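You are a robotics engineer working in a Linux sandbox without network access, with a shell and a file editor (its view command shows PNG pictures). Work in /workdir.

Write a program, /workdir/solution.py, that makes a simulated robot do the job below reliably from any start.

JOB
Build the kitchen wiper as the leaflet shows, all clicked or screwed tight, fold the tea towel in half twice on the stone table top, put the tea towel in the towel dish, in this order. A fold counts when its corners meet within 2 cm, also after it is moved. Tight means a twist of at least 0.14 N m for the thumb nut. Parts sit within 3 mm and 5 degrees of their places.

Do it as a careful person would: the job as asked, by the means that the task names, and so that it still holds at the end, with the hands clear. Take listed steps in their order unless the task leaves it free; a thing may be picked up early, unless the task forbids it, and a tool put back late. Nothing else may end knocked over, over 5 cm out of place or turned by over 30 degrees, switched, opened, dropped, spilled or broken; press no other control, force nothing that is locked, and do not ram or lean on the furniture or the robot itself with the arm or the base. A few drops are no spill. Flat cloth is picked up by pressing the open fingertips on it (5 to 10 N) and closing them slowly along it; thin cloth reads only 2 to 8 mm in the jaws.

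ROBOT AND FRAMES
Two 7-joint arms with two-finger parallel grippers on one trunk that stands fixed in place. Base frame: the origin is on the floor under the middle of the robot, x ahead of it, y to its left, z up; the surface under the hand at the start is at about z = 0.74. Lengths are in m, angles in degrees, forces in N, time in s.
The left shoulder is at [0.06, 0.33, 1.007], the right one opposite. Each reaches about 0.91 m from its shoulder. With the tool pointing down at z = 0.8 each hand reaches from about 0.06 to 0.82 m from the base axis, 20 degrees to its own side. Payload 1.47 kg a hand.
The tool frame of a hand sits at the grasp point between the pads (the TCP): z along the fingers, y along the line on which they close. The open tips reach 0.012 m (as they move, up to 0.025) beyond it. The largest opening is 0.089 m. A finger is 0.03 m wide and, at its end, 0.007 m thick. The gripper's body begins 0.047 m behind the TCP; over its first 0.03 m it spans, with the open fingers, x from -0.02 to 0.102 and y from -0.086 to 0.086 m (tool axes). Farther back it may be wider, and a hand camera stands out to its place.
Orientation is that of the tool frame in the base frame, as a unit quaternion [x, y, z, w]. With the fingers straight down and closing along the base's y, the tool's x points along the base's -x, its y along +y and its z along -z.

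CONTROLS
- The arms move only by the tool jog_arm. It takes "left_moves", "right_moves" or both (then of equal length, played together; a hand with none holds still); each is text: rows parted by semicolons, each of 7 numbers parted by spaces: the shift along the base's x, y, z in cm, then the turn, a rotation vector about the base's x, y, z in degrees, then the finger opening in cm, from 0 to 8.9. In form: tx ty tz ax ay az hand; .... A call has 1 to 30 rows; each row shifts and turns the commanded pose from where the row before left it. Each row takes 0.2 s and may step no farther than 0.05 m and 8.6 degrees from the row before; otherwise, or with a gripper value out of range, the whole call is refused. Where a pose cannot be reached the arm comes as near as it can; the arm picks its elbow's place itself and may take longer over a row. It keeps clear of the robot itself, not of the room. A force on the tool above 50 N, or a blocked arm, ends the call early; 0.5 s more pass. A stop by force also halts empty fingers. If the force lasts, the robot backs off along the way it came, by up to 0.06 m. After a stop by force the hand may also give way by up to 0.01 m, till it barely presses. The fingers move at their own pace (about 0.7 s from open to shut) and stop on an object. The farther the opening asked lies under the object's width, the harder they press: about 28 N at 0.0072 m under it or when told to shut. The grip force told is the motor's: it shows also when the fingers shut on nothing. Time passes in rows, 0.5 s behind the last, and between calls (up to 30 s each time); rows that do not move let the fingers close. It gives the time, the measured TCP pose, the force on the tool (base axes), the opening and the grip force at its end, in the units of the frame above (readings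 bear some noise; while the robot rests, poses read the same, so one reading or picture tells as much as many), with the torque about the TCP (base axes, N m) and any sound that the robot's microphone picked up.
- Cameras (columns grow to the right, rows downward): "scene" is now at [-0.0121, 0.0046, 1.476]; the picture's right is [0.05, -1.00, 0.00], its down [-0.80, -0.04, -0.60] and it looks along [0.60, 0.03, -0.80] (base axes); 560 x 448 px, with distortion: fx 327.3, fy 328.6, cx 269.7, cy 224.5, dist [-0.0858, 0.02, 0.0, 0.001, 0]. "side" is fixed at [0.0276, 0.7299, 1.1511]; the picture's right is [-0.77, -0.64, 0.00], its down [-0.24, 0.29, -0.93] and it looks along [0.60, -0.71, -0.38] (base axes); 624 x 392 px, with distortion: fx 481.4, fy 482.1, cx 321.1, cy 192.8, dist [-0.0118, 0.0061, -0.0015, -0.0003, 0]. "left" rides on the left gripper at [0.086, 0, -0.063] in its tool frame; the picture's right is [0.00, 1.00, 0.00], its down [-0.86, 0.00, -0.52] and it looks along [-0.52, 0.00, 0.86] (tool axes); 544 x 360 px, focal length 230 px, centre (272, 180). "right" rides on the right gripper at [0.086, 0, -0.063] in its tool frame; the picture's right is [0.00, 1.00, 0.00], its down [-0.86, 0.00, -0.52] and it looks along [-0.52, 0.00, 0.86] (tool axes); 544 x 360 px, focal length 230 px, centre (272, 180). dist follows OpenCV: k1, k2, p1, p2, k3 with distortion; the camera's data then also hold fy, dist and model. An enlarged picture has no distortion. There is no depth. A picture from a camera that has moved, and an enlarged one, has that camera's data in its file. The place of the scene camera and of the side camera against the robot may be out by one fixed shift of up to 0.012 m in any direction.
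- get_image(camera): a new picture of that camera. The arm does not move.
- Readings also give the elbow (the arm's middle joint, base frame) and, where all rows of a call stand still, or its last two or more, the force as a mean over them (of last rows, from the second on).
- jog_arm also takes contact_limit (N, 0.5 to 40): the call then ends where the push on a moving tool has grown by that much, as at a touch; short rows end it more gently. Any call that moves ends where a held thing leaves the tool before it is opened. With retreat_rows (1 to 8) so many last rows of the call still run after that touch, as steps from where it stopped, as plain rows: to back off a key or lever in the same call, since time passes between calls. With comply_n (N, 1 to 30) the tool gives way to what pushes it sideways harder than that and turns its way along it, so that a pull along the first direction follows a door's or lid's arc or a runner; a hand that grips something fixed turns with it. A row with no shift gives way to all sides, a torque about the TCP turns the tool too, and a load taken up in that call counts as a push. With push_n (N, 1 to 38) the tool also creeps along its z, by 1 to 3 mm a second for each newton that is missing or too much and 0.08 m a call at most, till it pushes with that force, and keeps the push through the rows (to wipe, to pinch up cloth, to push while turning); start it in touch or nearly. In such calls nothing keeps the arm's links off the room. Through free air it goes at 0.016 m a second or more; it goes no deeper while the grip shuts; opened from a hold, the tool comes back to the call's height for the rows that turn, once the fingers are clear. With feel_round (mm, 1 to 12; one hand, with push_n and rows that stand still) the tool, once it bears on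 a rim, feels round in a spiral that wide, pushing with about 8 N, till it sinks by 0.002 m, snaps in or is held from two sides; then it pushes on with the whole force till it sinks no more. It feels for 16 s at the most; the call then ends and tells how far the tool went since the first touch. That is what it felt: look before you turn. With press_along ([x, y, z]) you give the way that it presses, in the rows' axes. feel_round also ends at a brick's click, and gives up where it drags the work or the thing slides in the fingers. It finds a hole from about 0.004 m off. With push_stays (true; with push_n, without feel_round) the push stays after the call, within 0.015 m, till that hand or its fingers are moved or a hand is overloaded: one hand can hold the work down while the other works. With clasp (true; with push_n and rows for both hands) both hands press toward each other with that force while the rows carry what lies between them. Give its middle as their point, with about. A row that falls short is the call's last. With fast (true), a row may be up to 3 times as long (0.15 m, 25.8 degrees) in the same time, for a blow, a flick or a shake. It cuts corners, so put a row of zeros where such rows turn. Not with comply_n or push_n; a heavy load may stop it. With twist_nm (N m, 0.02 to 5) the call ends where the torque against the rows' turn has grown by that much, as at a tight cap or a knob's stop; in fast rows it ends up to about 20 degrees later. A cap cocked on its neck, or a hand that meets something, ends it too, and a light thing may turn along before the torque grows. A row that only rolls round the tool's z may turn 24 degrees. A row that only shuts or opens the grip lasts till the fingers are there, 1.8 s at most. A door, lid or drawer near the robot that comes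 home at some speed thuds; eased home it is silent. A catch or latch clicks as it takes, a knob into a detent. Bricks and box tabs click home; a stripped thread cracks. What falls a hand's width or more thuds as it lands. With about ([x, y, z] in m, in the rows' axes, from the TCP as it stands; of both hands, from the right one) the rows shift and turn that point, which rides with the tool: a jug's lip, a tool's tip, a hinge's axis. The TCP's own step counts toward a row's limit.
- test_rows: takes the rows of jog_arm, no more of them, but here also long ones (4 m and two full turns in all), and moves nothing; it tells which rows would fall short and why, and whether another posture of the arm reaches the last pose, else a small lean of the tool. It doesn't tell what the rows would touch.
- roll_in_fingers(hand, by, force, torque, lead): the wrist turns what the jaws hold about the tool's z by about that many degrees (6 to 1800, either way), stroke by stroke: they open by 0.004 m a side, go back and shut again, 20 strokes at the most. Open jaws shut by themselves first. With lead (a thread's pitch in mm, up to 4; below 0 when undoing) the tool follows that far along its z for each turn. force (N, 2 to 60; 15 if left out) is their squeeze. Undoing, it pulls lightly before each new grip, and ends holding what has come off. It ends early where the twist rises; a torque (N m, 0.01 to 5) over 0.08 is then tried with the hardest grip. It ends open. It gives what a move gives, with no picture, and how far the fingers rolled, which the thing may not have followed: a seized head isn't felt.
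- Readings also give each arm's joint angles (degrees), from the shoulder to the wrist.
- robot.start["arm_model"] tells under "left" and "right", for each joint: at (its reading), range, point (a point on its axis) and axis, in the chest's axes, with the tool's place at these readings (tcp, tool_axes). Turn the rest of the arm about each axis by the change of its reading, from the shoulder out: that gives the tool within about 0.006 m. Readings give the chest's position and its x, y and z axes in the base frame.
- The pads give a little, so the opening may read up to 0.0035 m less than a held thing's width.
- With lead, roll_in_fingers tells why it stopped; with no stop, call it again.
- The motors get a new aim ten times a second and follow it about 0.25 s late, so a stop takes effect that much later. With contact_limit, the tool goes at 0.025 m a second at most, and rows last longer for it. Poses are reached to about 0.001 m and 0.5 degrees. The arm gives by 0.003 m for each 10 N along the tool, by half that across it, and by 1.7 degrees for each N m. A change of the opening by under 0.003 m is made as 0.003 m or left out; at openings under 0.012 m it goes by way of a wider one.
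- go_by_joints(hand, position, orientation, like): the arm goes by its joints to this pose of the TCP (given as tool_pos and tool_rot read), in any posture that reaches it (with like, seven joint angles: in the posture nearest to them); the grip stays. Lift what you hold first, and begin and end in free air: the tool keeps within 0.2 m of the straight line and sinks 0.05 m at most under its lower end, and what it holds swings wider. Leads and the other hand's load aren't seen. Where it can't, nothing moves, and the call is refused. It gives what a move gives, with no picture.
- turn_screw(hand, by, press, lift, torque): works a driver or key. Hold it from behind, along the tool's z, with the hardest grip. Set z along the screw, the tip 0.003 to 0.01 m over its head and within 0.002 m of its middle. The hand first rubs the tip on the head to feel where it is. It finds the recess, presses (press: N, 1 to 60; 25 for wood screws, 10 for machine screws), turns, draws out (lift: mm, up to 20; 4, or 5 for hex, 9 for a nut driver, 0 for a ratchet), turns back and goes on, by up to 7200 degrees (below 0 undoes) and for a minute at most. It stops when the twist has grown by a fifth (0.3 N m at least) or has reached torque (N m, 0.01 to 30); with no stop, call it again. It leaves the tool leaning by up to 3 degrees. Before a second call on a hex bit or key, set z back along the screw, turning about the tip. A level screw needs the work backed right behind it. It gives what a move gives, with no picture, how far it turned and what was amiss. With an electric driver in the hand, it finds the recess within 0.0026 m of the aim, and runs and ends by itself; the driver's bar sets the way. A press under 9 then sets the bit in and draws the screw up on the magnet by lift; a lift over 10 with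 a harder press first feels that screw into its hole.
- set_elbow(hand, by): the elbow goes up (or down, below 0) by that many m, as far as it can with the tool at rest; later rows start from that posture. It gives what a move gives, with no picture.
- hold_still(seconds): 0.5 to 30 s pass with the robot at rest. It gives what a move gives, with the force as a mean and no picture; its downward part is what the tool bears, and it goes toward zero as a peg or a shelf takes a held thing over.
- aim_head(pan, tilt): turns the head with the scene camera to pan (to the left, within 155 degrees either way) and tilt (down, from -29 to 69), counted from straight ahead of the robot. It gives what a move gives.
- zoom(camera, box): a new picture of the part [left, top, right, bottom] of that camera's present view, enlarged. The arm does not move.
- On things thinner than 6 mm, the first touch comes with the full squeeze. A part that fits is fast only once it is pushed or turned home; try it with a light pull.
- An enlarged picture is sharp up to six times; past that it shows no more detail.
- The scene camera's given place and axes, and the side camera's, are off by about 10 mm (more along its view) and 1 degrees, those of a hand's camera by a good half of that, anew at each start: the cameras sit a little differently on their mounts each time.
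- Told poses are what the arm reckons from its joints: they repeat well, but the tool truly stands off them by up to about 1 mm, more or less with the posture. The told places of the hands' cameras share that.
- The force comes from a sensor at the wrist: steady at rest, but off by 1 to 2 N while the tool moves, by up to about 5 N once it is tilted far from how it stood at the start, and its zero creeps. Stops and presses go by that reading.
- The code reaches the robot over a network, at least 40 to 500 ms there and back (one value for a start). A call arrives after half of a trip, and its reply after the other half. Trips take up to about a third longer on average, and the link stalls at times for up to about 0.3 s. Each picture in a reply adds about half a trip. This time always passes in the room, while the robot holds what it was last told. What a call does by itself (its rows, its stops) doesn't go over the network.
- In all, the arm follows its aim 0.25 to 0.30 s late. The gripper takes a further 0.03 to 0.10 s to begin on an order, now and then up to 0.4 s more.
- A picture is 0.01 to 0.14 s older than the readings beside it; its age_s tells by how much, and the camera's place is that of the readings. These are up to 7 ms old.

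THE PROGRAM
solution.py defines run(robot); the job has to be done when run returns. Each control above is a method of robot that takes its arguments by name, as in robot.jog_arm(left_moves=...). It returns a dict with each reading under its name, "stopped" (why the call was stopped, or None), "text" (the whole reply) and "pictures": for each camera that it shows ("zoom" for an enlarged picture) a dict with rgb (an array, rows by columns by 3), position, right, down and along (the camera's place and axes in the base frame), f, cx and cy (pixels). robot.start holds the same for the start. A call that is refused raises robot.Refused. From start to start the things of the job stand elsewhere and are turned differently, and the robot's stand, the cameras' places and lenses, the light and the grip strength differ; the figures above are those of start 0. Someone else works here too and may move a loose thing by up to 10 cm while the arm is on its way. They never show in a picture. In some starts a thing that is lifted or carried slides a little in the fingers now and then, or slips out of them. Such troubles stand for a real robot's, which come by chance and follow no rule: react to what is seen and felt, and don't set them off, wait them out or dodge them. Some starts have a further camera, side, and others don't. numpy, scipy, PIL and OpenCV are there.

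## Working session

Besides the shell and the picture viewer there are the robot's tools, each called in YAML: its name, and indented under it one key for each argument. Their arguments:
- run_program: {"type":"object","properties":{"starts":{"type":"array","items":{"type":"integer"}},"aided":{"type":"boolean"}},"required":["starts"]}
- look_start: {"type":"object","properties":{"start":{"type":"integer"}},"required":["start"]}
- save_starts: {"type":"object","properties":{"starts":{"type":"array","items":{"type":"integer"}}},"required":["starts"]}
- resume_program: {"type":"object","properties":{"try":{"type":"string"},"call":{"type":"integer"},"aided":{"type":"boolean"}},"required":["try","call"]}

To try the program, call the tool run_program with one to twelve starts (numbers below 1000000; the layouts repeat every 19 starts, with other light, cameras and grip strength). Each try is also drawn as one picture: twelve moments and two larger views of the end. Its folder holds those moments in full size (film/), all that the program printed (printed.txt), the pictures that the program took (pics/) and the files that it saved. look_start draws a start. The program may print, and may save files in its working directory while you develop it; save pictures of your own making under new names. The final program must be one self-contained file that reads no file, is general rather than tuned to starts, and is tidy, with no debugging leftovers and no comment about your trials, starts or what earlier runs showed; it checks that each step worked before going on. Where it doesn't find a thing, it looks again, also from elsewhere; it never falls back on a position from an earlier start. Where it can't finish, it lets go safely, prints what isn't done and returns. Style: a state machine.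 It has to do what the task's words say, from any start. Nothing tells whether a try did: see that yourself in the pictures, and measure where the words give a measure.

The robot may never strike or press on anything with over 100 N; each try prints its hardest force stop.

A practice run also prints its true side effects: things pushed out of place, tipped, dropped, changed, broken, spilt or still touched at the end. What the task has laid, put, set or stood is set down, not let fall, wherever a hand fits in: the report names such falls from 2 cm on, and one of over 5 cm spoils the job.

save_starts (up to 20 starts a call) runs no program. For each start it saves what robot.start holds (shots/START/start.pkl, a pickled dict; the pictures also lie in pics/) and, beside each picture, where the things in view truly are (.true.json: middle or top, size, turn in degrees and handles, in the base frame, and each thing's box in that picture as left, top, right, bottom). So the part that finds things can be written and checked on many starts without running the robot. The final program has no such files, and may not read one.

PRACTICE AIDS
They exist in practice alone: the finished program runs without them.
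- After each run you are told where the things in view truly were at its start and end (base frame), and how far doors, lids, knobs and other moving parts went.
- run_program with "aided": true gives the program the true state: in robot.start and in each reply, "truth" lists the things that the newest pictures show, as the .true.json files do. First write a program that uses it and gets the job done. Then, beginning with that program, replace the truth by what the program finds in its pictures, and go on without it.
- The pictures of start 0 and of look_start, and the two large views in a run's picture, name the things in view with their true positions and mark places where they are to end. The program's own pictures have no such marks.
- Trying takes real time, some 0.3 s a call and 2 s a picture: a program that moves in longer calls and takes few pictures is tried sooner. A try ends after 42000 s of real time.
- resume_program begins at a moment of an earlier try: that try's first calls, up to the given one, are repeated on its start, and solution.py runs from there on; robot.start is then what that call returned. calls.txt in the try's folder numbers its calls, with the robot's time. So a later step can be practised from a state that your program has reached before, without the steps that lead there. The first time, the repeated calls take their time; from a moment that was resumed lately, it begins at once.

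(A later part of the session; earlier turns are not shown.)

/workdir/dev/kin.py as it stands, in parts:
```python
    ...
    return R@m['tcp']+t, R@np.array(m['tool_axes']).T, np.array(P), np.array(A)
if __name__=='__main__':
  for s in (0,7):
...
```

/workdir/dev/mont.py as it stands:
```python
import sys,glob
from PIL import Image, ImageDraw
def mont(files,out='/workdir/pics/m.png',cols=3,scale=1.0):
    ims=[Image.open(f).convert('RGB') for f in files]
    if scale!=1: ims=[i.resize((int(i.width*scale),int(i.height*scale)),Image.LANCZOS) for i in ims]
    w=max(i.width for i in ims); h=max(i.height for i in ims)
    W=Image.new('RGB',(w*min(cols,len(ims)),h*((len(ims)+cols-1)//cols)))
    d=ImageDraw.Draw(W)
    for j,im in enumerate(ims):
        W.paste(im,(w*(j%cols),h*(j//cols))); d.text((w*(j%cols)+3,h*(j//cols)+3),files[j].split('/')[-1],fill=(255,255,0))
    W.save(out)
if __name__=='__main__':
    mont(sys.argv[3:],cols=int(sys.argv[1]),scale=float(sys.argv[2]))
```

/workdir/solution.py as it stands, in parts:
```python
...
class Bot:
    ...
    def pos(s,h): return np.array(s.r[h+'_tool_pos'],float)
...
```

View /workdir/pics/m.png

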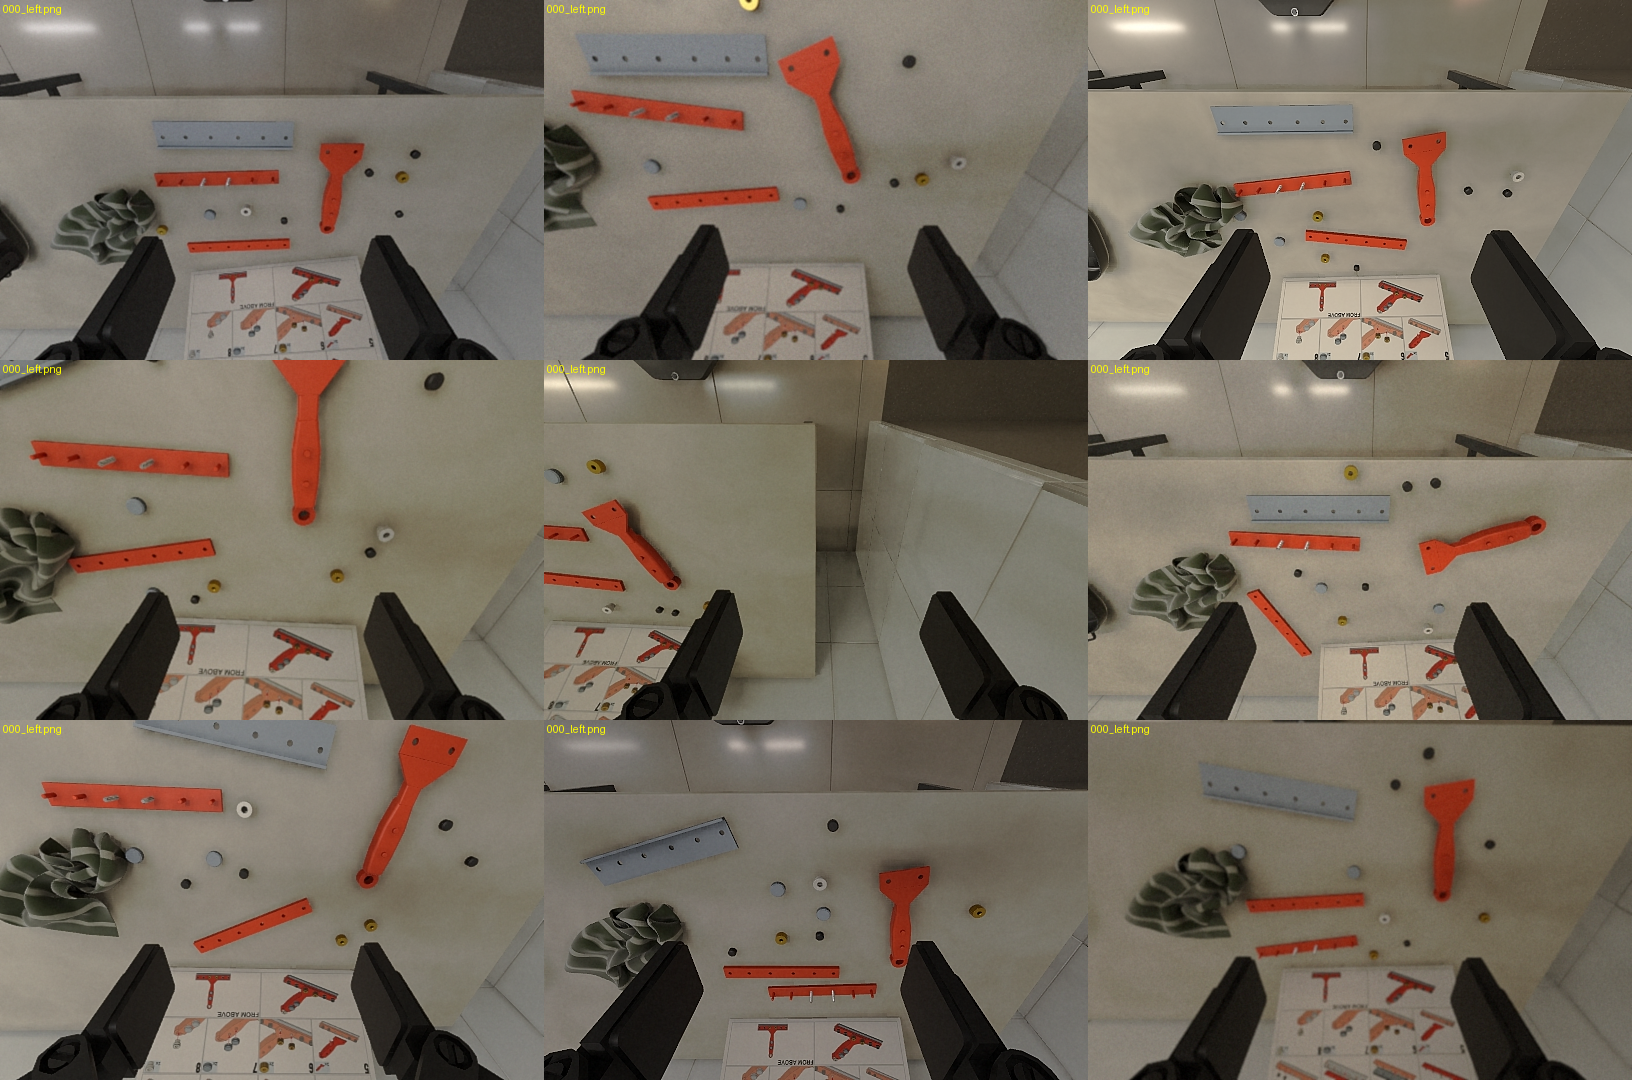

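```bash
cd /workdir/dev; cat > p0_head.py <<'E'
"""Build the kitchen wiper, fold the tea towel twice and put it in the towel dish."""
import itertools
import math
from dataclasses import dataclass, field, replace

import cv2
import numpy as np
from scipy import ndimage, optimize
from scipy.spatial.transform import Rotation

TABLE_Z = 0.74
MM = 0.001
UP = np.array([0.0, 0.0, 1.0])


class Setback(Exception):
    """A step did not work; the state machine may look again and repeat it."""


def unit(vector):
    vector = np.asarray(vector, float)
    return vector / max(np.linalg.norm(vector), 1e-12)


def distance(a, b):
    """Distance of two points as seen from above."""
    return math.hypot(a[0] - b[0], a[1] - b[1])


def wrap(angle, period=360.0):
    return (angle + period / 2) % period - period / 2


def heading(angle):
    return np.array([math.cos(math.radians(angle)), math.sin(math.radians(angle)), 0.0])


def bearing(vector):
    return math.degrees(math.atan2(vector[1], vector[0]))


def at_height(point, z):
    return np.array([point[0], point[1], z])


def turn_z(angle):
    return Rotation.from_euler("z", angle, degrees=True).as_matrix()


def turn_by(rotation_vector):
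    return Rotation.from_rotvec(rotation_vector, degrees=True).as_matrix()


def rotation_vector(matrix):
    return Rotation.from_matrix(matrix).as_rotvec(degrees=True)


@dataclass(frozen=True)
class Frame:
    """Place and axes of a thing, a tool or a camera."""

    pos: np.ndarray
    axes: np.ndarray = field(default_factory=lambda: np.eye(3))

    @classmethod
    def level(cls, pos, yaw=0.0):
        return cls(np.array(pos, float), turn_z(yaw))

    @property
    def yaw(self):
        return bearing(self.axes[:, 0])

    @property
    def tilt(self):
        return math.degrees(math.acos(min(1.0, abs(self.axes[2, 2]))))

    def world(self, points):
        return np.asarray(points, float) @ self.axes.T + self.pos

    def local(self, points):
        return (np.asarray(points, float) - self.pos) @ self.axes

    def inverse(self):
        return Frame(-self.pos @ self.axes, self.axes.T)

    def shifted(self, shift):
        return Frame(self.pos + shift, self.axes)

    def raised(self, height):
        return self.shifted(height * UP)

    def __matmul__(self, other):
        return Frame(self.world(other.pos), self.axes @ other.axes)
E
cat > p1_motion.py <<'E'


# ---------------------------------------------------------------- arms

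FINGERS_DOWN = np.diag([-1.0, 1.0, -1.0])
WIDE_OPEN = 0.089
CAMERA_IN_TOOL = np.array([0.086, 0.0, -0.063])
ROW_SHIFT, ROW_TURN, MAX_ROWS = 0.045, 8.0, 30
ROLL_MARGIN = 28.0


def tool_frame(pos, yaw, lean=(0.0, 0.0, 0.0)):
    """Fingers down, the hand camera looking along `yaw`, then leant by a rotation vector."""
    return Frame(np.array(pos, float), turn_by(lean) @ turn_z(yaw) @ FINGERS_DOWN)


def yaw_and_lean(tool):
    fingers = tool.axes[:, 2]
    lean = unit(np.cross(-UP, fingers)) * math.degrees(math.acos(np.clip(-fingers[2], -1, 1)))
    return bearing(-(turn_by(-lean) @ tool.axes)[:, 0]), lean


def lean_towards(direction, angle):
    """The lean that points the fingers this far out of the vertical, along a bearing."""
    return angle * heading(direction - 90.0)


def tip_length(opening):
    """How far the fingertips reach beyond the tool's grasp point."""
    return np.interp(opening, [0.0, 0.016, 0.03, 0.048, 0.07, 0.089],
                     [0.0247, 0.025, 0.0246, 0.023, 0.0186, 0.0122])


class Arm:
    """One arm with its gripper. It keeps track of the pose that it was last told."""

    def __init__(self, body, side):
        self.body, self.side = body, side
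        self.model = {key: np.array(value, float)
                      for key, value in body.robot.start["arm_model"][side].items()}
        self.chest = Frame(np.array(body.readings["chest position"], float),
                           np.array(body.readings["chest axes"], float).T)
        self.shoulder = self.chest.world(self.model["point"][0])
        self.aim = self.pose
        self.opening = min(self.width, WIDE_OPEN)

    def reading(self, name):
        return self.body.readings[f"{self.side}_{name}"]

    @property
    def pose(self):
        return Frame(np.array(self.reading("tool_pos"), float),
                     Rotation.from_quat(self.reading("tool_rot")).as_matrix())

    @property
    def width(self):
        return self.reading("grip_width")

    @property
    def force(self):
        return np.array(self.reading("contact_force"), float)

    def azimuth(self, point):
        return bearing(np.asarray(point) - self.shoulder)

    def roll(self, tool):
        """The hand's yaw against the arm's direction; the wrist cannot turn through 0."""
        return (yaw_and_lean(tool)[0] - self.azimuth(tool.world([0, 0, -0.25]))) % 360.0

    def spare_reach(self, tool):
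        """How much farther the arm could stretch at this pose; below 0 it cannot take it."""
        if not ROLL_MARGIN <= self.roll(tool) <= 360.0 - ROLL_MARGIN:
            return -1.0
        fingers = tool.axes[:, 2]
        to_wrist = tool.pos - 0.247 * fingers - self.shoulder
        along = to_wrist @ fingers
        across = np.linalg.norm(to_wrist - along * fingers) - 0.076
        return 0.648 - math.hypot(along, across)

    def poses_between(self, start, goal, step):
        (yaw, lean), (goal_yaw, goal_lean) = yaw_and_lean(start), yaw_and_lean(goal)
        turn = wrap(goal_yaw - yaw)
        turn += 360.0 * round((self.roll(goal) - self.roll(start) - turn) / 360.0)
        angle = math.hypot(turn, np.linalg.norm(goal_lean - lean)) * (1 + start.tilt / 200)
        count = max(1, math.ceil(np.linalg.norm(goal.pos - start.pos) / step),
                    math.ceil(angle / ROW_TURN))
        return [tool_frame(start.pos + t * (goal.pos - start.pos), yaw + t * turn,
                           lean + t * (goal_lean - lean))
                for t in np.arange(1, count + 1) / count]

    def path(self, goals, step=ROW_SHIFT):
        """Poses, a row apart, through the goals; each goal is held for a row."""
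        poses = [self.aim]
        for goal in goals:
            poses += self.poses_between(poses[-1], goal, step) + [goal]
        return poses[1:-1]

    def rows(self, poses):
        text = []
        for before, after in zip([self.aim] + poses, poses):
            numbers = [*100 * (after.pos - before.pos),
                       *rotation_vector(after.axes @ before.axes.T), 100 * self.opening]
            text.append(" ".join(f"{number:.4f}" for number in numbers))
        return "; ".join(text)

    def move(self, *goals, step=ROW_SHIFT, opening=None, **options):
        if opening is not None:
            self.opening = min(opening, WIDE_OPEN)
        return self.body.play({self: self.path(goals, step)}, **options)

    def stay(self, rows=1, opening=None, **options):
        if opening is not None:
            self.opening = min(opening, WIDE_OPEN)
        return self.body.play({self: [self.aim] * rows}, **options)

    def travel(self, goal, height, opening=None):
        """Up to the height, across, and down to the goal."""
        goals = []
        if self.aim.pos[2] < height - 2 * MM:
            goals.append(Frame(at_height(self.aim.pos, height), self.aim.axes))
        if goal.pos[2] < height - 2 * MM:
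            goals.append(Frame(at_height(goal.pos, height), goal.axes))
        if opening is not None and goals and abs(opening - self.opening) > 3 * MM:
            self.move(goals.pop(0))
        reply = self.move(*goals, goal, opening=opening)
        if reply["stopped"] or np.linalg.norm(self.pose.pos - goal.pos) > 0.008:
            raise Setback(f"the {self.side} hand did not get where it was sent")

    def take_posture(self, goal):
        """Go to the goal by the joints, into the posture with the elbow up."""
        sign = self.model["axis"][0][2]
        roll = self.roll(goal) - 180.0
        like = [sign * self.azimuth(goal.pos), 0.0, 0.0, 120.0, 0.0, 60.0, -sign * roll]
        self.body.call("go_by_joints", hand=self.side, position=goal.pos.tolist(), like=like,
                       orientation=Rotation.from_matrix(goal.axes).as_quat().tolist())
        self.aim = goal if np.linalg.norm(self.pose.pos - goal.pos) < 3 * MM else self.pose


class Body:
    """The robot's controls and its latest readings."""

    def __init__(self, robot):
        self.robot = robot
        self.readings = dict(robot.start)
        self.left, self.right = Arm(self, "left"), Arm(self, "right")
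        self.arms = (self.left, self.right)

    def other(self, arm):
        return self.right if arm is self.left else self.left

    def call(self, control, **arguments):
        try:
            reply = getattr(self.robot, control)(**arguments)
        except self.robot.Refused as refusal:
            raise Setback(f"{control} was refused: {refusal}") from refusal
        self.readings.update(reply)
        return reply

    def play(self, paths, **options):
        """Play a list of poses for one arm or for both, until its end or a stop."""
        length = max(map(len, paths.values()))
        paths = {arm: poses + poses[-1:] * (length - len(poses)) for arm, poses in paths.items()}
        for first in range(0, length, MAX_ROWS):
            parts = {arm: poses[first:first + MAX_ROWS] for arm, poses in paths.items()}
            moves = {f"{arm.side}_moves": arm.rows(poses) for arm, poses in parts.items()}
            reply = self.call("jog_arm", **moves, **options)
            for arm, poses in parts.items():
                arm.aim = poses[-1]
                astray = np.linalg.norm(arm.pose.pos - arm.aim.pos) > 4 * MM
                if reply["stopped"] or astray or "push_n" in options:
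                    arm.aim = arm.pose
            if reply["stopped"]:
                break
        return reply
E
cat > x3.py <<'E'
import pickle
def run(robot):
    b=Body(robot); T=robot.start['truth']; a=b.left
    shots=[]
    def P(n,i=0): return np.array([t for t in T if t['name']==n][i]['centre'])
    b.right.take_posture(tool_frame([0.35,-0.45,1.0],180))
    a.take_posture(tool_frame([0.45,0.25,1.0],180))
    def snap(p,z,tag):
        c=a.pose.world(CAMERA_IN_TOOL); d=a.pose.axes.T@(p-c)
        w=d@[-0.516,0,0.8565]; u=272+230*d[1]/w; v=180+230*(d@[-0.8565,0,-0.516])/w
        A,B=272/z,180/z
        u=min(max(u,A),544-A); v=min(max(v,B),360-B)
        r=b.call('zoom',camera='left',box=[round(u-A),round(v-B),round(u+A),round(v+B)])
        shots.append(dict(tag=tag,pic=r['pictures']['zoom'],tool=(a.pose.pos,a.pose.axes),width=a.width))
    def view(p,yaw,back,up,z,tag,more=()):
        g=tool_frame(at_height(p,0.74+up)-back*heading(yaw),yaw)
        if a.spare_reach(g)<0.005: print('skip',tag,yaw); return
        a.travel(g,0.83); snap(p,z,tag)
        for q,zz in more: snap(q,zz,tag)
    for yaw in (60,150,240,310):
        view(np.array([0.47,0.2,0.745]),yaw,0.0,0.24,1,'all')
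    for name in ('wiper head','rubber strip','clamp bar','wiper handle'):
        t=[t for t in T if t['name']==name][0]; p=P(name); ax=heading(t['yaw']+(90 if 'handle' in name else 0))
        for yaw in ((90,180,270) if 'handle' in name else (180,))+(50,300):
            view(p,yaw,0.0,0.12,1.3,name,[(p+s*ax,3.5) for s in(-0.085,0,0.085)] if yaw in(180,90,270) else [])
        if 'handle' not in name:
            for yaw,s in((90,1),(270,-1)):
                e=p-0.11*heading(yaw); view(e,yaw,0.06,0.065,4,name)
        else:
            for yaw in (90,270): view(p,yaw,0.13,0.07,2.5,name,[(p+s*ax,5) for s in(-0.08,0.08)])
    for name,i in(('black button',1),('thumb nut',0),('grip pad',1),('hanging eyelet',0)):
        for yaw,back in((90,0.04),(200,-0.05),(290,0.02)):
            view(P(name,i),yaw,back,0.07,6,name)
    pickle.dump(dict(shots=shots,truth=T),open('geo.pkl','wb'))
    print(len(shots))
E
cat p0_head.py p1_motion.py x3.py > ../solution.py
```

```text
(no output)
```

run_program:
  starts: [16]
  aided: true

```text
start 16: the program ran to its end; ended at 218 s after 101 calls; force stops 0; side effects: none; picture: runs/005_start16/film.png
truly, at the start (base frame, m): wiper head middle [0.45, 0.135, 0.757], turned -90.0 degrees; rubber strip middle [0.38, 0.081, 0.746], turned -83.0 degrees; clamp bar middle [0.63, 0.113, 0.744], turned -94.0 degrees; wiper handle middle [0.503, 0.353, 0.754], turned -90.0 degrees; black button middle [0.355, 0.54, 0.745], turned -107.0 degrees; black button middle [0.357, 0.403, 0.745], turned 57.0 degrees; black button middle [0.556, 0.456, 0.745], turned 22.0 degrees; black button middle [0.388, 0.476, 0.745], turned 69.0 degrees; thumb nut middle [0.349, 0.28, 0.746], turned 142.0 degrees; thumb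 nut middle [0.514, 0.075, 0.746], turned 85.0 degrees; grip pad middle [0.621, -0.039, 0.745], turned 74.0 degrees; grip pad middle [0.562, 0.107, 0.745], turned 92.0 degrees; hanging eyelet middle [0.559, 0.222, 0.749], turned 80.0 degrees; tea towel middle [0.545, -0.135, 0.755], its own corners [[0.497, -0.034, 0.741], [0.465, -0.105, 0.741], [0.609, -0.286, 0.741], [0.666, -0.107, 0.741]], 41% lying open; stone table top top [0.64, 0.0, 0.74], turned -90.0 degrees; towel dish top [0.495, -0.45, 0.744], turned -111.0 degrees
truly, at the end (base frame, m): wiper head middle [0.45, 0.135, 0.757], turned -90.0 degrees; rubber strip middle [0.38, 0.081, 0.746], turned -83.0 degrees; clamp bar middle [0.63, 0.113, 0.744], turned -94.0 degrees; wiper handle middle [0.503, 0.353, 0.754], turned -90.0 degrees; black button middle [0.355, 0.54, 0.745], turned -107.0 degrees; black button middle [0.357, 0.403, 0.745], turned 57.0 degrees; black button middle [0.556, 0.456, 0.745], turned 22.0 degrees; black button middle [0.388, 0.476, 0.745], turned 69.0 degrees; thumb nut middle [0.349, 0.28, 0.746], turned 142.0 degrees; thumb nut middle [0.514, 0.075, 0.746], turned 85.0 degrees; grip pad middle [0.621, -0.039, 0.745], turned 74.0 degrees; grip pad middle [0.562, 0.107, 0.745], turned 92.0 degrees; hanging eyelet middle [0.559, 0.222, 0.749], turned 80.0 degrees; tea towel middle [0.545, -0.135, 0.755], its own corners [[0.497, -0.034, 0.741], [0.465, -0.105, 0.741], [0.609, -0.286, 0.741], [0.666, -0.107, 0.741]], 41% lying open; stone table top top [0.64, 0.0, 0.74], turned -90.0 degrees; towel dish top [0.495, -0.45, 0.744], turned -111.0 degrees
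skip rubber strip 300
59
```

```bash
cd /workdir; ls runs/005*
```

```text
calls.txt
film
film.png
geo.pkl
pics
printed.txt
solution.py
```

```bash
cd /workdir; cp runs/005_start16/geo.pkl dev/; python3 - <<'E'
import pickle
from PIL import Image
import sys; sys.path.insert(0,'dev')
from mont import mont
d=pickle.load(open('dev/geo.pkl','rb'))
import os; os.makedirs('pics/geo',exist_ok=True)
for i,s in enumerate(d['shots']):
    Image.fromarray(s['pic']['rgb']).save(f'pics/geo/{i}.png')
print([(i,s['tag'][-6:]) for i,s in enumerate(d['shots'])])
mont([f'pics/geo/{i}.png' for i in (10,18,19,26,27,41,42,43,44,45,46,33)],cols=3)
E
```

```text
[(0, 'all'), (1, 'all'), (2, 'all'), (3, 'all'), (4, 'r head'), (5, 'r head'), (6, 'r head'), (7, 'r head'), (8, 'r head'), (9, 'r head'), (10, 'r head'), (11, 'r head'), (12, ' strip'), (13, ' strip'), (14, ' strip'), (15, ' strip'), (16, ' strip'), (17, ' strip'), (18, ' strip'), (19, 'mp bar'), (20, 'mp bar'), (21, 'mp bar'), (22, 'mp bar'), (23, 'mp bar'), (24, 'mp bar'), (25, 'mp bar'), (26, 'mp bar'), (27, 'handle'), (28, 'handle'), (29, 'handle'), (30, 'handle'), (31, 'handle'), (32, 'handle'), (33, 'handle'), (34, 'handle'), (35, 'handle'), (36, 'handle'), (37, 'handle'), (38, 'handle'), (39, 'handle'), (40, 'handle'), (41, 'handle'), (42, 'handle'), (43, 'handle'), (44, 'handle'), (45, 'handle'), (46, 'handle'), (47, 'button'), (48, 'button'), (49, 'button'), (50, 'mb nut'), (51, 'mb nut'), (52, 'mb nut'), (53, 'ip pad'), (54, 'ip pad'), (55, 'ip pad'), (56, 'eyelet'), (57, 'eyelet'), (58, 'eyelet')]
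```

View /workdir/pics/m.png

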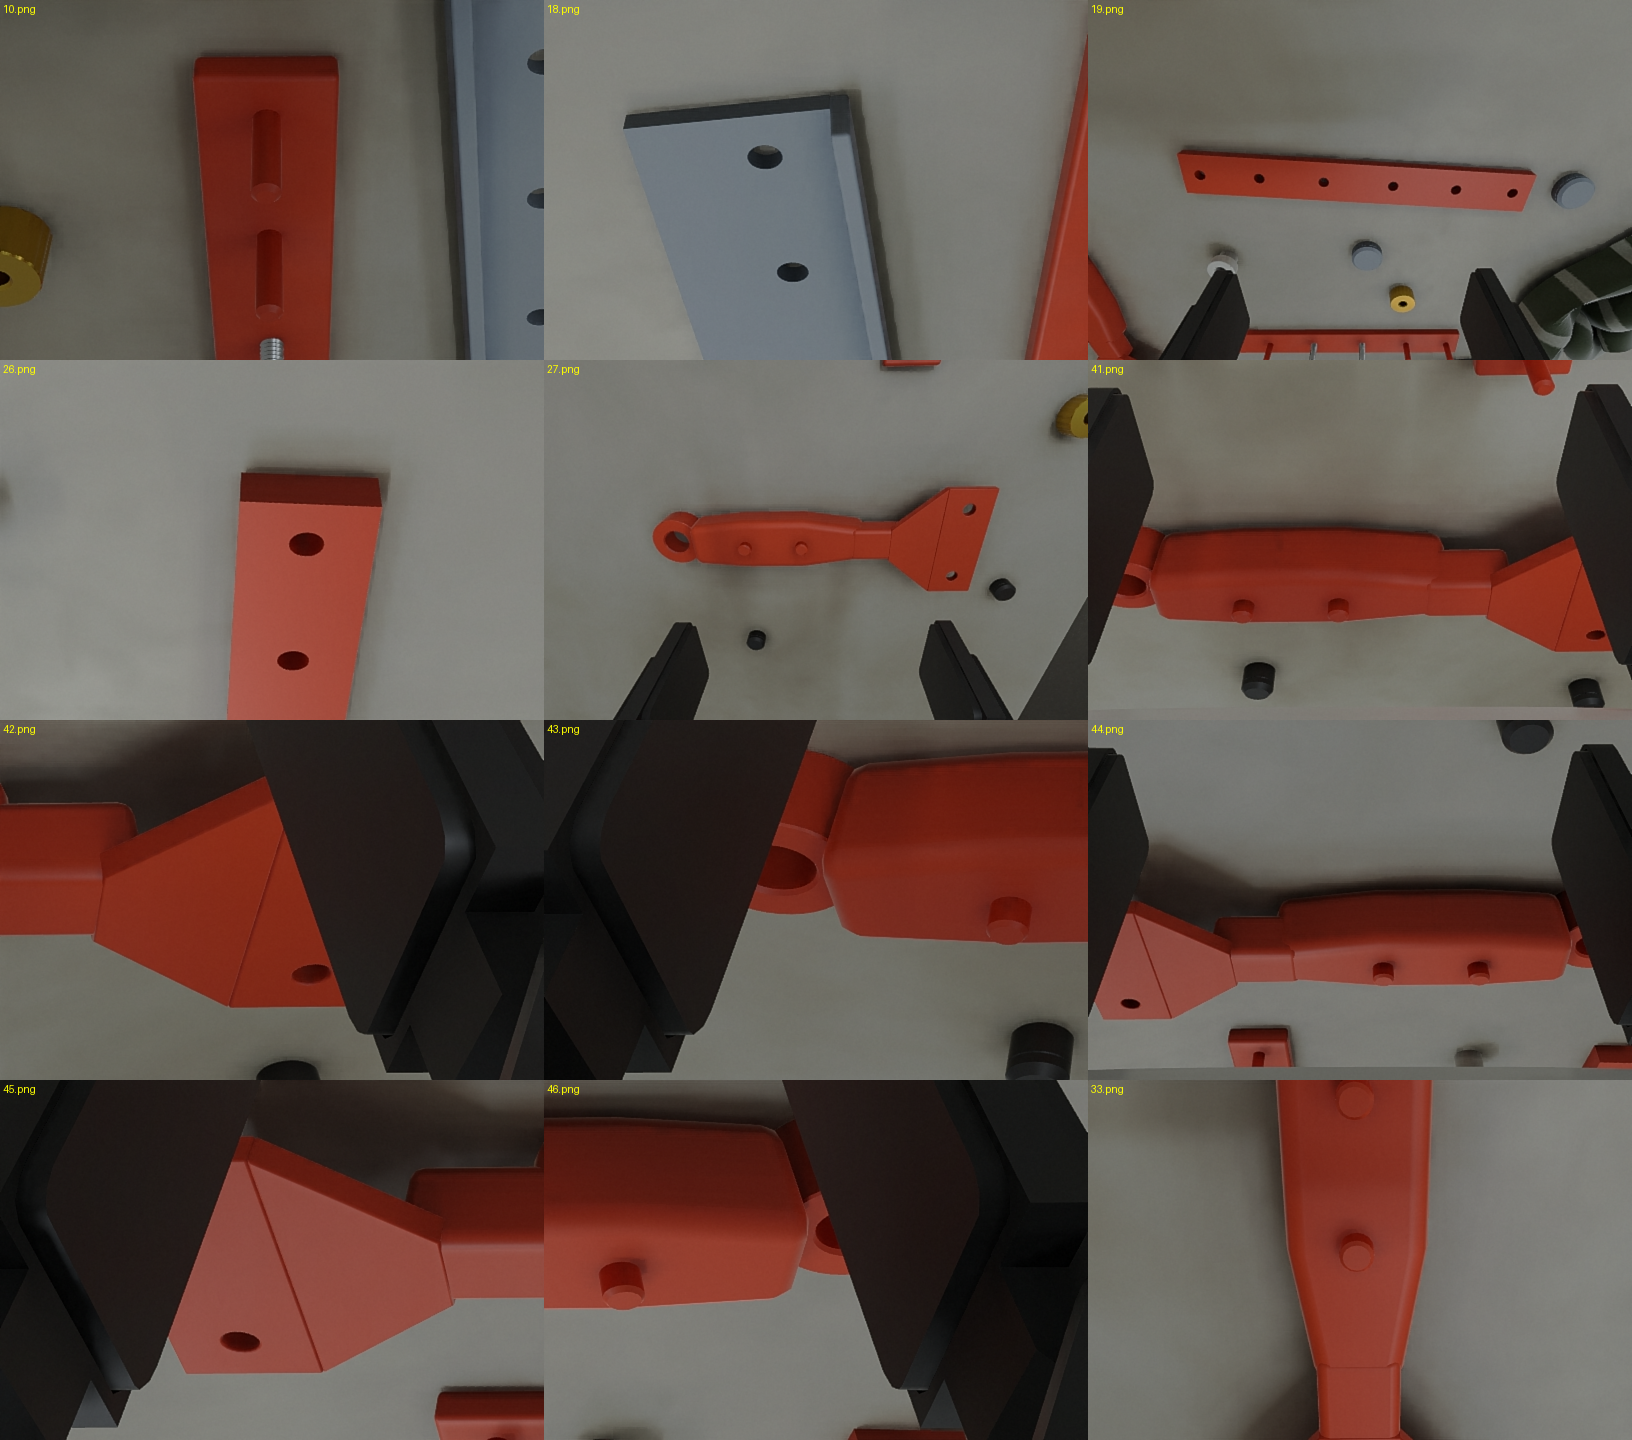

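```bash
cd /workdir/dev; cat > p2_vision.py <<'E'


# ---------------------------------------------------------------- pictures and outlines

CAMERA_AXES = np.array([[0.0, -0.8565, -0.5162], [1.0, 0.0, 0.0], [0.0, -0.5162, 0.8565]])
NOMINAL_MOUNT = Frame(CAMERA_IN_TOOL, CAMERA_AXES)
NO_ERROR = Frame(np.zeros(3))

# Mixes of red, green and blue that are high on a part and low round it. The table is (1, 1, 1).
RED, YELLOW, BLUE = (1.0, -1.0, 0.0), (0.5, 0.5, -1.0), (-1.2, 0.0, 2.0)
BRIGHT, DARK = (0.33, 0.34, 0.33), (-0.33, -0.34, -0.33)


def ring(radius, z, x=0.0, y=0.0, count=32):
    """Points of a level circle; lengths in mm."""
    angles = np.linspace(0, 2 * np.pi, count, endpoint=False)
    return np.c_[x + radius * np.cos(angles), y + radius * np.sin(angles), np.full(count, z)] * MM


def turned(profile, x=0.0, y=0.0, count=32):
    """A convex solid of revolution from (radius, height) pairs in mm."""
    return np.vstack([ring(radius, z, x, y, count) for radius, z in profile])


def block(xs, ys, zs):
    """The corners of a box; lengths in mm."""
    return np.array(list(itertools.product(xs, ys, zs)), float) * MM


def gripper_blocks(opening):
    """Boxes round the fingers, their links and the gripper's body, in the tool frame."""
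    half, tip = opening / 2 / MM, tip_length(opening) / MM
    blocks = [block((-40, 38), (-45, 45), (-120, -62))]
    for side in (-1, 1):
        blocks.append(block((-16, 16), (side * half, side * (half + 9)), (tip - 60, tip)))
        blocks.append(block((-17, 17), (side * (half + 4), side * (half + 30)), (-70, tip - 40)))
    return blocks


@dataclass
class Shape:
    """Convex solids whose outline shows in a picture, holes in them, and solids that only hide."""

    solids: list
    mixes: tuple
    holes: list = field(default_factory=list)
    blinds: list = field(default_factory=list)

    @property
    def points(self):
        return np.vstack(self.solids + self.holes)


def inside_convex(polygon, points, margin):
    """Which points lie in a counter-clockwise convex polygon that is grown by the margin."""
    edges = np.roll(polygon, -1, axis=0) - polygon
    normals = np.c_[edges[:, 1], -edges[:, 0]] / (np.hypot(*edges.T)[:, None] + 1e-9)
    return (points @ normals.T - (polygon * normals).sum(axis=1)).max(axis=1) < margin


def hull_order(pixels):
    return cv2.convexHull(pixels.astype(np.float32), returnPoints=False)[:, 0]


class View:
    """A picture with its camera's geometry and with colours relative to the table top."""

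    def __init__(self, picture, error=NO_ERROR, opening=None):
        axes = np.array([picture[axis] for axis in ("right", "down", "along")], float).T
        self.told = Frame(np.array(picture["position"], float),
                          Rotation.from_matrix(axes).as_matrix())
        self.camera = self.told @ error
        self.focal = float(picture["f"])
        self.centre = np.array([picture["cx"], picture["cy"]], float) - 0.5
        self.rgb = np.asarray(picture["rgb"])[..., :3].astype(np.float32)
        self.size = np.array(self.rgb.shape[1::-1])
        self.tool = self.told @ NOMINAL_MOUNT.inverse()
        self.blinds = [] if opening is None else [self.tool.world(points)
                                                  for points in gripper_blocks(opening)]
        self.colour = self.rgb / self.table_colour()

    def table_colour(self):
        pixels = cv2.blur(self.rgb, (5, 5))[::4, ::4].reshape(-1, 3) + 1.0
        red, green, blue = pixels.T
        stone = (abs(red / green - 1.05) < 0.14) & (abs(blue / green - 0.89) < 0.13) & (green > 60)
        if stone.mean() < 0.02:
            return np.array([135.0, 130.0, 118.0], np.float32)
        return np.median(pixels[stone], axis=0)

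    def project(self, points, camera=None):
        local = (camera or self.camera).local(points)
        return self.centre + self.focal * local[..., :2] / np.maximum(local[..., 2:], 0.005)

    def on_level(self, pixels, z):
        """Where the rays through these pixels meet a level plane."""
        flat = (np.asarray(pixels, float) - self.centre) / self.focal
        rays = np.concatenate([flat, np.ones_like(flat[..., :1])], axis=-1) @ self.camera.axes.T
        return self.camera.pos + rays * (z - self.camera.pos[2]) / np.minimum(rays[..., 2:], -1e-3)

    def pixel_size(self, point):
        return self.camera.local(point)[2] / self.focal

    def hull(self, points):
        pixels = self.project(points)
        return pixels[hull_order(pixels)]

    def shows(self, pixels, blinds=(), border=2.0):
        """Which pixels lie in the picture and behind neither the gripper nor the blinds."""
        free = np.all((pixels > border) & (pixels < self.size - 1 - border), axis=1)
        for points in [*self.blinds, *blinds]:
            free &= ~inside_convex(self.hull(points), pixels, 3.0)
        return free

    def outline(self, shape, frame, blinds=(), count=260):
        """Points on a shape's visible outline, each as weights of two of the shape's points."""
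        pieces = shape.solids + shape.holes
        pixels = self.project(frame.world(shape.points))
        firsts = np.cumsum([0] + [len(piece) for piece in pieces])
        loops = [first + hull_order(pixels[first:last]) for first, last in zip(firsts, firsts[1:])]
        start = np.concatenate(loops)
        end = np.concatenate([np.roll(loop, -1) for loop in loops])
        owner = np.concatenate([np.full(len(loop), index) for index, loop in enumerate(loops)])
        edges = pixels[end] - pixels[start]
        lengths = np.hypot(*edges.T) + 1e-9
        marks = np.cumsum(lengths)
        along = np.arange(1.0, marks[-1], max(1.5, min(marks[-1] / count, 6.0)))
        edge = np.searchsorted(marks, along)
        share = (1 - (marks[edge] - along) / lengths[edge])[:, None]
        start, end, owner = start[edge], end[edge], owner[edge]
        normals = np.c_[edges[edge, 1], -edges[edge, 0]] / lengths[edge, None]
        normals[owner >= len(shape.solids)] *= -1
        places = self.project(frame.world(shape.points[start] * (1 - share)
                                          + shape.points[end] * share))
        keep = self.shows(places, [*blinds, *map(frame.world, shape.blinds)])
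        for index, loop in enumerate(loops[:len(shape.solids)]):
            others = (owner != index) & (owner < len(shape.solids))
            keep &= ~(others & inside_convex(pixels[loop], places, 1.0))
        return start[keep], end[keep], share[keep], places[keep], normals[keep]

    def edges_near(self, places, normals, mixes, reach):
        """Along each normal, the offset and the height of the best step out of the part."""
        blur = max(0.8, reach / 10)
        offsets = np.arange(-math.ceil(reach) - 1, math.ceil(reach) + 1.1, 0.5)
        grid = (places[:, None] + offsets[:, None] * normals[:, None]).astype(np.float32)
        profiles = cv2.remap(cv2.GaussianBlur(self.colour, (0, 0), blur), grid[..., 0],
                             grid[..., 1], cv2.INTER_LINEAR, borderMode=cv2.BORDER_REPLICATE)
        falls = (profiles[:, :-4] - profiles[:, 4:]) @ np.array(mixes).T
        falls, offsets = falls.max(axis=2) * (blur + 0.7), offsets[2:-2]
        best = np.argmax(falls[:, 1:-1] * (1 - 0.4 * (offsets[1:-1] / reach) ** 2), axis=1) + 1
        before, peak, after = (falls[np.arange(len(best)), best + k] for k in (-1, 0, 1))
        bend = np.minimum(before - 2 * peak + after, -1e-6)
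        return offsets[best] + 0.5 * np.clip((before - after) / (2 * bend), -1, 1), peak


@dataclass
class Match:
    """Outline points of a shape and the edges that were found for them in one view."""

    view: View
    points: np.ndarray
    normals: np.ndarray
    targets: np.ndarray
    sought: int
    pixel: float

    @classmethod
    def find(cls, view, shape, frame, reach, blinds=()):
        start, end, share, places, normals = view.outline(shape, frame, blinds)
        points = shape.points[start] * (1 - share) + shape.points[end] * share
        pixel = max(view.pixel_size(frame.world(shape.points.mean(axis=0))), 0.05 * MM)
        if len(points) == 0:
            return cls(view, points, normals, places, 0, pixel)
        offsets, heights = view.edges_near(places, normals, shape.mixes, max(reach / pixel, 2.0))
        clear = heights > 0.07
        targets = places + offsets[:, None] * normals
        return cls(view, points[clear], normals[clear], targets[clear], len(points), pixel)

    def misses(self, frame, camera=None):
        """How far the outline lies from the edges, in mm."""
        places = self.view.project(frame.world(self.points), camera)
        return ((places - self.targets) * self.normals).sum(axis=1) * self.pixel / MM

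    def hits(self, frame):
        return int(np.sum(abs(self.misses(frame)) < max(0.45, 0.9 * self.pixel / MM)))


def nudged(frame, change):
    """The frame shifted (mm) and turned (degrees) about its own origin, in the base's axes."""
    return Frame(frame.pos + np.asarray(change[:3]) * MM, turn_by(change[3:]) @ frame.axes)


ON_TABLE = (30.0, 30.0, 0.0, 0.0, 0.0, 20.0)


def fit_shape(shape, frame, views, freedom=ON_TABLE, reach=4 * MM, blinds=()):
    """Move a shape until its outline lies on the edges; returns its frame and the share that fits.

    `freedom` is the expected error of the guess in x, y, z (mm) and about x, y, z (degrees).
    """
    freedom = np.array(freedom, float)
    free = freedom > 0
    guess, values = frame, np.zeros(free.sum())

    def placed(values):
        change = np.zeros(6)
        change[free] = values
        return nudged(guess, change)

    def residuals(values):
        frame = placed(values)
        return np.concatenate([match.misses(frame) for match in matches]
                              + [0.5 * values / freedom[free]])

    for span in np.geomspace(reach, 0.7 * MM, 4):
        matches = [Match.find(view, shape, frame, span, blinds) for view in views]
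        if sum(len(match.points) for match in matches) < 12:
            return frame, 0.0
        values = optimize.least_squares(residuals, values, loss="cauchy", max_nfev=25,
                                        f_scale=span / MM / 4).x
        frame = placed(values)
    return frame, sum(m.hits(frame) for m in matches) / sum(m.sought for m in matches)
E
cat > lib.py <<'E'
import glob,os,pickle,json,sys
_d=os.path.dirname(os.path.abspath(__file__))
for _f in sorted(glob.glob(_d+'/p[0-9]*.py')):
    exec(compile(open(_f).read(),_f,'exec'))
np.set_printoptions(precision=4,suppress=True,linewidth=170)
from PIL import Image
def overlay(view,items,scale=2):
    im=cv2.resize(np.clip(view.colour*140,0,255).astype(np.uint8),None,fx=scale,fy=scale,interpolation=cv2.INTER_CUBIC)
    for shape,frame,*bl in items:
        for p in view.outline(shape,frame,*bl)[3]:
            cv2.circle(im,tuple(np.round(((p+0.5)*scale-0.5)*8).astype(int).tolist()),6,(0,255,0),-1,cv2.LINE_AA,3)
    return im
def sheet(ims,cols=3,out='/workdir/pics/m.png',scale=1):
    if scale!=1: ims=[cv2.resize(i,None,fx=scale,fy=scale,interpolation=cv2.INTER_AREA) for i in ims]
    h=max(i.shape[0] for i in ims); w=max(i.shape[1] for i in ims)
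    W=np.zeros((h*((len(ims)+cols-1)//cols),w*min(cols,len(ims)),3),np.uint8)
    for j,i in enumerate(ims): W[h*(j//cols):h*(j//cols)+i.shape[0],w*(j%cols):w*(j%cols)+i.shape[1]]=i
    Image.fromarray(W).save(out)
def load_pic(path):
    p=json.load(open(path[:-4]+'.json')); p['rgb']=np.array(Image.open(path).convert('RGB')); return p
E
cat > geo1.py <<'E'
from lib import *
d=pickle.load(open('geo.pkl','rb')); T=d['truth']
D=dict(bl=120,bw=14.5,bt=6,h1=23,h2=65,h3=105,hr=3.3, hl=120,hw=15,ht=8,pr=2.6,ph=26, sl=120,sf=30,sb=14,st=4,sr=3.3,
       nr=11,nh=12,kr=8,kh=8.5,kr2=6,kh2=11,gr=12.5,gh=8.5,gr2=10.5,gh2=10,er=10.8,eh=18,e1=4.5)
def shapes(D):
    g=lambda k:D[k]
    xs=[s*g(k) for s in(-1,1) for k in('h1','h2','h3')]
    S={}
    S['clamp bar']=Shape([block((-g('bl'),g('bl')),(-g('bw'),g('bw')),(0,g('bt')))],(RED,),[ring(g('hr'),g('bt'),x) for x in xs])
    S['wiper head']=Shape([np.vstack([block((-g('hl'),g('hl')),(-g('hw'),g('hw')),(0.6,g('ht')-0.6)),block((-g('hl')+.6,g('hl')-.6),(-g('hw')+.6,g('hw')-.6),(0,g('ht')))])]+[turned([(g('pr'),g('ht')),(g('pr'),g('ph')-0.8),(g('pr')-0.8,g('ph'))],x) for x in xs if abs(x)>40],(RED,),blinds=[turned([(3.5,8),(3.5,34)],x) for x in xs if abs(x)<40])
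    S['rubber strip']=Shape([block((-g('sl'),g('sl')),(-g('sf'),g('sb')),(g('st'),))],(BLUE,),[ring(g('sr'),g('st'),x) for x in xs],[block((-121,121),(13,20),(0,12))])
    S['thumb nut']=Shape([turned([(g('nr'),0),(g('nr'),g('nh'))])],(YELLOW,))
    S['black button']=Shape([turned([(g('kr'),0),(g('kr'),g('kh')),(g('kr2'),g('kh2'))])],(DARK,))
    S['grip pad']=Shape([turned([(g('gr'),0),(g('gr'),g('gh')),(g('gr2'),g('gh2'))])],((-2,0,2),DARK))
    S['hanging eyelet']=Shape([ring(g('er'),g('eh'))],(BRIGHT,),[ring(g('e1'),g('eh')-0.7)])
    return S
def initial():
    things=[]
    for t in T:
        if t['name'] in shapes(D):
            f=Frame.level(at_height(t['centre'],0.74),t['yaw'])
            if t['name']=='rubber strip': f=Frame(f.world([0,0.006,0]),f.axes)
            things.append((t['name'],f))
    return things
def solve(D,things,free,shots,spans,err=np.zeros(6),perview=0.0,shapes=shapes):
    views=[View(s['pic'],NO_ERROR,s['width']) for s in shots]
    nT=len(things); x=np.r_[err,np.zeros(3*nT),[D[k] for k in free]]
    def unpack(x):
        E=Frame(x[:3]*MM,turn_by(x[3:6]))
        F=[nudged(f,[*x[6+3*i:8+3*i],0,0,0,x[8+3*i]]) for i,(n,f) in enumerate(things)]
        DD=dict(D); DD.update(zip(free,x[6+3*nT:]))
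        return E,F,DD
    off=np.zeros((len(views),3))
    for span in spans:
        E,F,DD=unpack(x); S=shapes(DD); M=[]
        for vi,v in enumerate(views):
            v.camera=(v.told@E).shifted(off[vi]*MM)
            for i,(n,_) in enumerate(things):
                c=v.camera.local(F[i].pos)
                if c[2]<0.03 or np.linalg.norm(c)>0.42: continue
                bl=[F[j].world(np.vstack(S[m].solids+S[m].blinds)) for j,(m,_) in enumerate(things) if j!=i and m not in('wiper head','wiper handle') and np.linalg.norm(F[j].pos-v.camera.pos)<np.linalg.norm(c) and v.camera.local(F[j].pos)[2]>0.05]
                a,b,sh,pl,no=v.outline(S[n],F[i],bl,count=120)
                if len(a)<8: continue
                px=v.pixel_size(F[i].pos); o,h=v.edges_near(pl,no,S[n].mixes,max(span*MM/px,2)); k=h>0.1
                M.append((vi,i,n,a[k],b[k],sh[k],no[k],(pl+o[:,None]*no)[k],px))
        def one(m,P,F,cam):
            vi,i,n,a,b,sh,no,tg,px=m
            return ((views[vi].project(F[i].world(P[n][a]*(1-sh)+P[n][b]*sh),cam)-tg)*no).sum(1)*px/MM*min(1,0.4*MM/px)
        def res(x):
            E,F,DD=unpack(x); P={n:s.points for n,s in shapes(DD).items()}; C=[(v.told@E).shifted(o*MM) for v,o in zip(views,off)]
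            return np.concatenate([one(m,P,F,C[m[0]]) for m in M]+[x[6:6+3*nT]*0.01])
        r=optimize.least_squares(res,x,loss='cauchy',f_scale=span/4,max_nfev=12); x=r.x
        print(span,'median',np.median(abs(r.fun)).round(3),'err',x[:6])
        if perview and span<2.1:
            E,F,DD=unpack(x); P={n:s.points for n,s in shapes(DD).items()}
            for vi,v in enumerate(views):
                mm=[m for m in M if m[0]==vi]
                if mm: off[vi]=optimize.least_squares(lambda o:np.concatenate([one(m,P,F,(v.told@E).shifted(o*MM)) for m in mm]+[o*perview]),off[vi],loss='cauchy',f_scale=0.3).x
    E,F,DD=unpack(x)
    for vi,v in enumerate(views): v.camera=(v.told@E).shifted(off[vi]*MM)
    return x[:6],[(n,f) for (n,_),f in zip(things,F)],DD,views,off
if __name__=='__main__':
    things=initial(); sh=d['shots']
    err,things,D,views,off=solve(D,things,[],sh[:4],[14,9,6,4,2])
    S=shapes(D); sheet([overlay(v,[(S[n],f) for n,f in things],1.5) for v in views],2)
    pickle.dump((err,[(n,f.pos,f.axes) for n,f in things]),open('g1.pkl','wb'))
    for n,f in things: print(n,f.pos,round(f.yaw,1))
E
time python3 geo1.py
```

```text
14 median 0.184 err [ 12.0782   2.9433 -11.5804   0.4256  -3.4642   5.6603]
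9 median 0.12 err [  8.251   -0.1816 -11.2032   0.1081  -2.1793   3.4879]
6 median 0.112 err [  3.5074  -0.2632 -11.5508   0.1195  -0.6405   0.9485]
4 median 0.106 err [ -0.1171  -0.2868 -11.7398   0.1137   0.5288  -0.9852]
2 median 0.101 err [  1.3156  -0.1783 -12.0538   0.1116   0.0651  -0.2247]
wiper head [0.4503 0.1337 0.74  ] -89.1
rubber strip [0.387  0.0795 0.74  ] -81.8
clamp bar [0.6313 0.1142 0.74  ] -93.2
black button [0.355 0.54  0.74 ] -107.0
black button [0.3528 0.4012 0.74  ] 60.0
black button [0.556 0.456 0.74 ] 22.0
black button [0.388 0.476 0.74 ] 69.0
thumb nut [0.3469 0.278  0.74  ] 122.8
thumb nut [0.5154 0.0743 0.74  ] -4.0
grip pad [ 0.6286 -0.0158  0.74  ] 25.4
grip pad [0.563  0.1073 0.74  ] 140.9
hanging eyelet [0.5576 0.2226 0.74  ] 115.9
real	0m5.218s
user	0m8.460s
sys	0m0.195s
```

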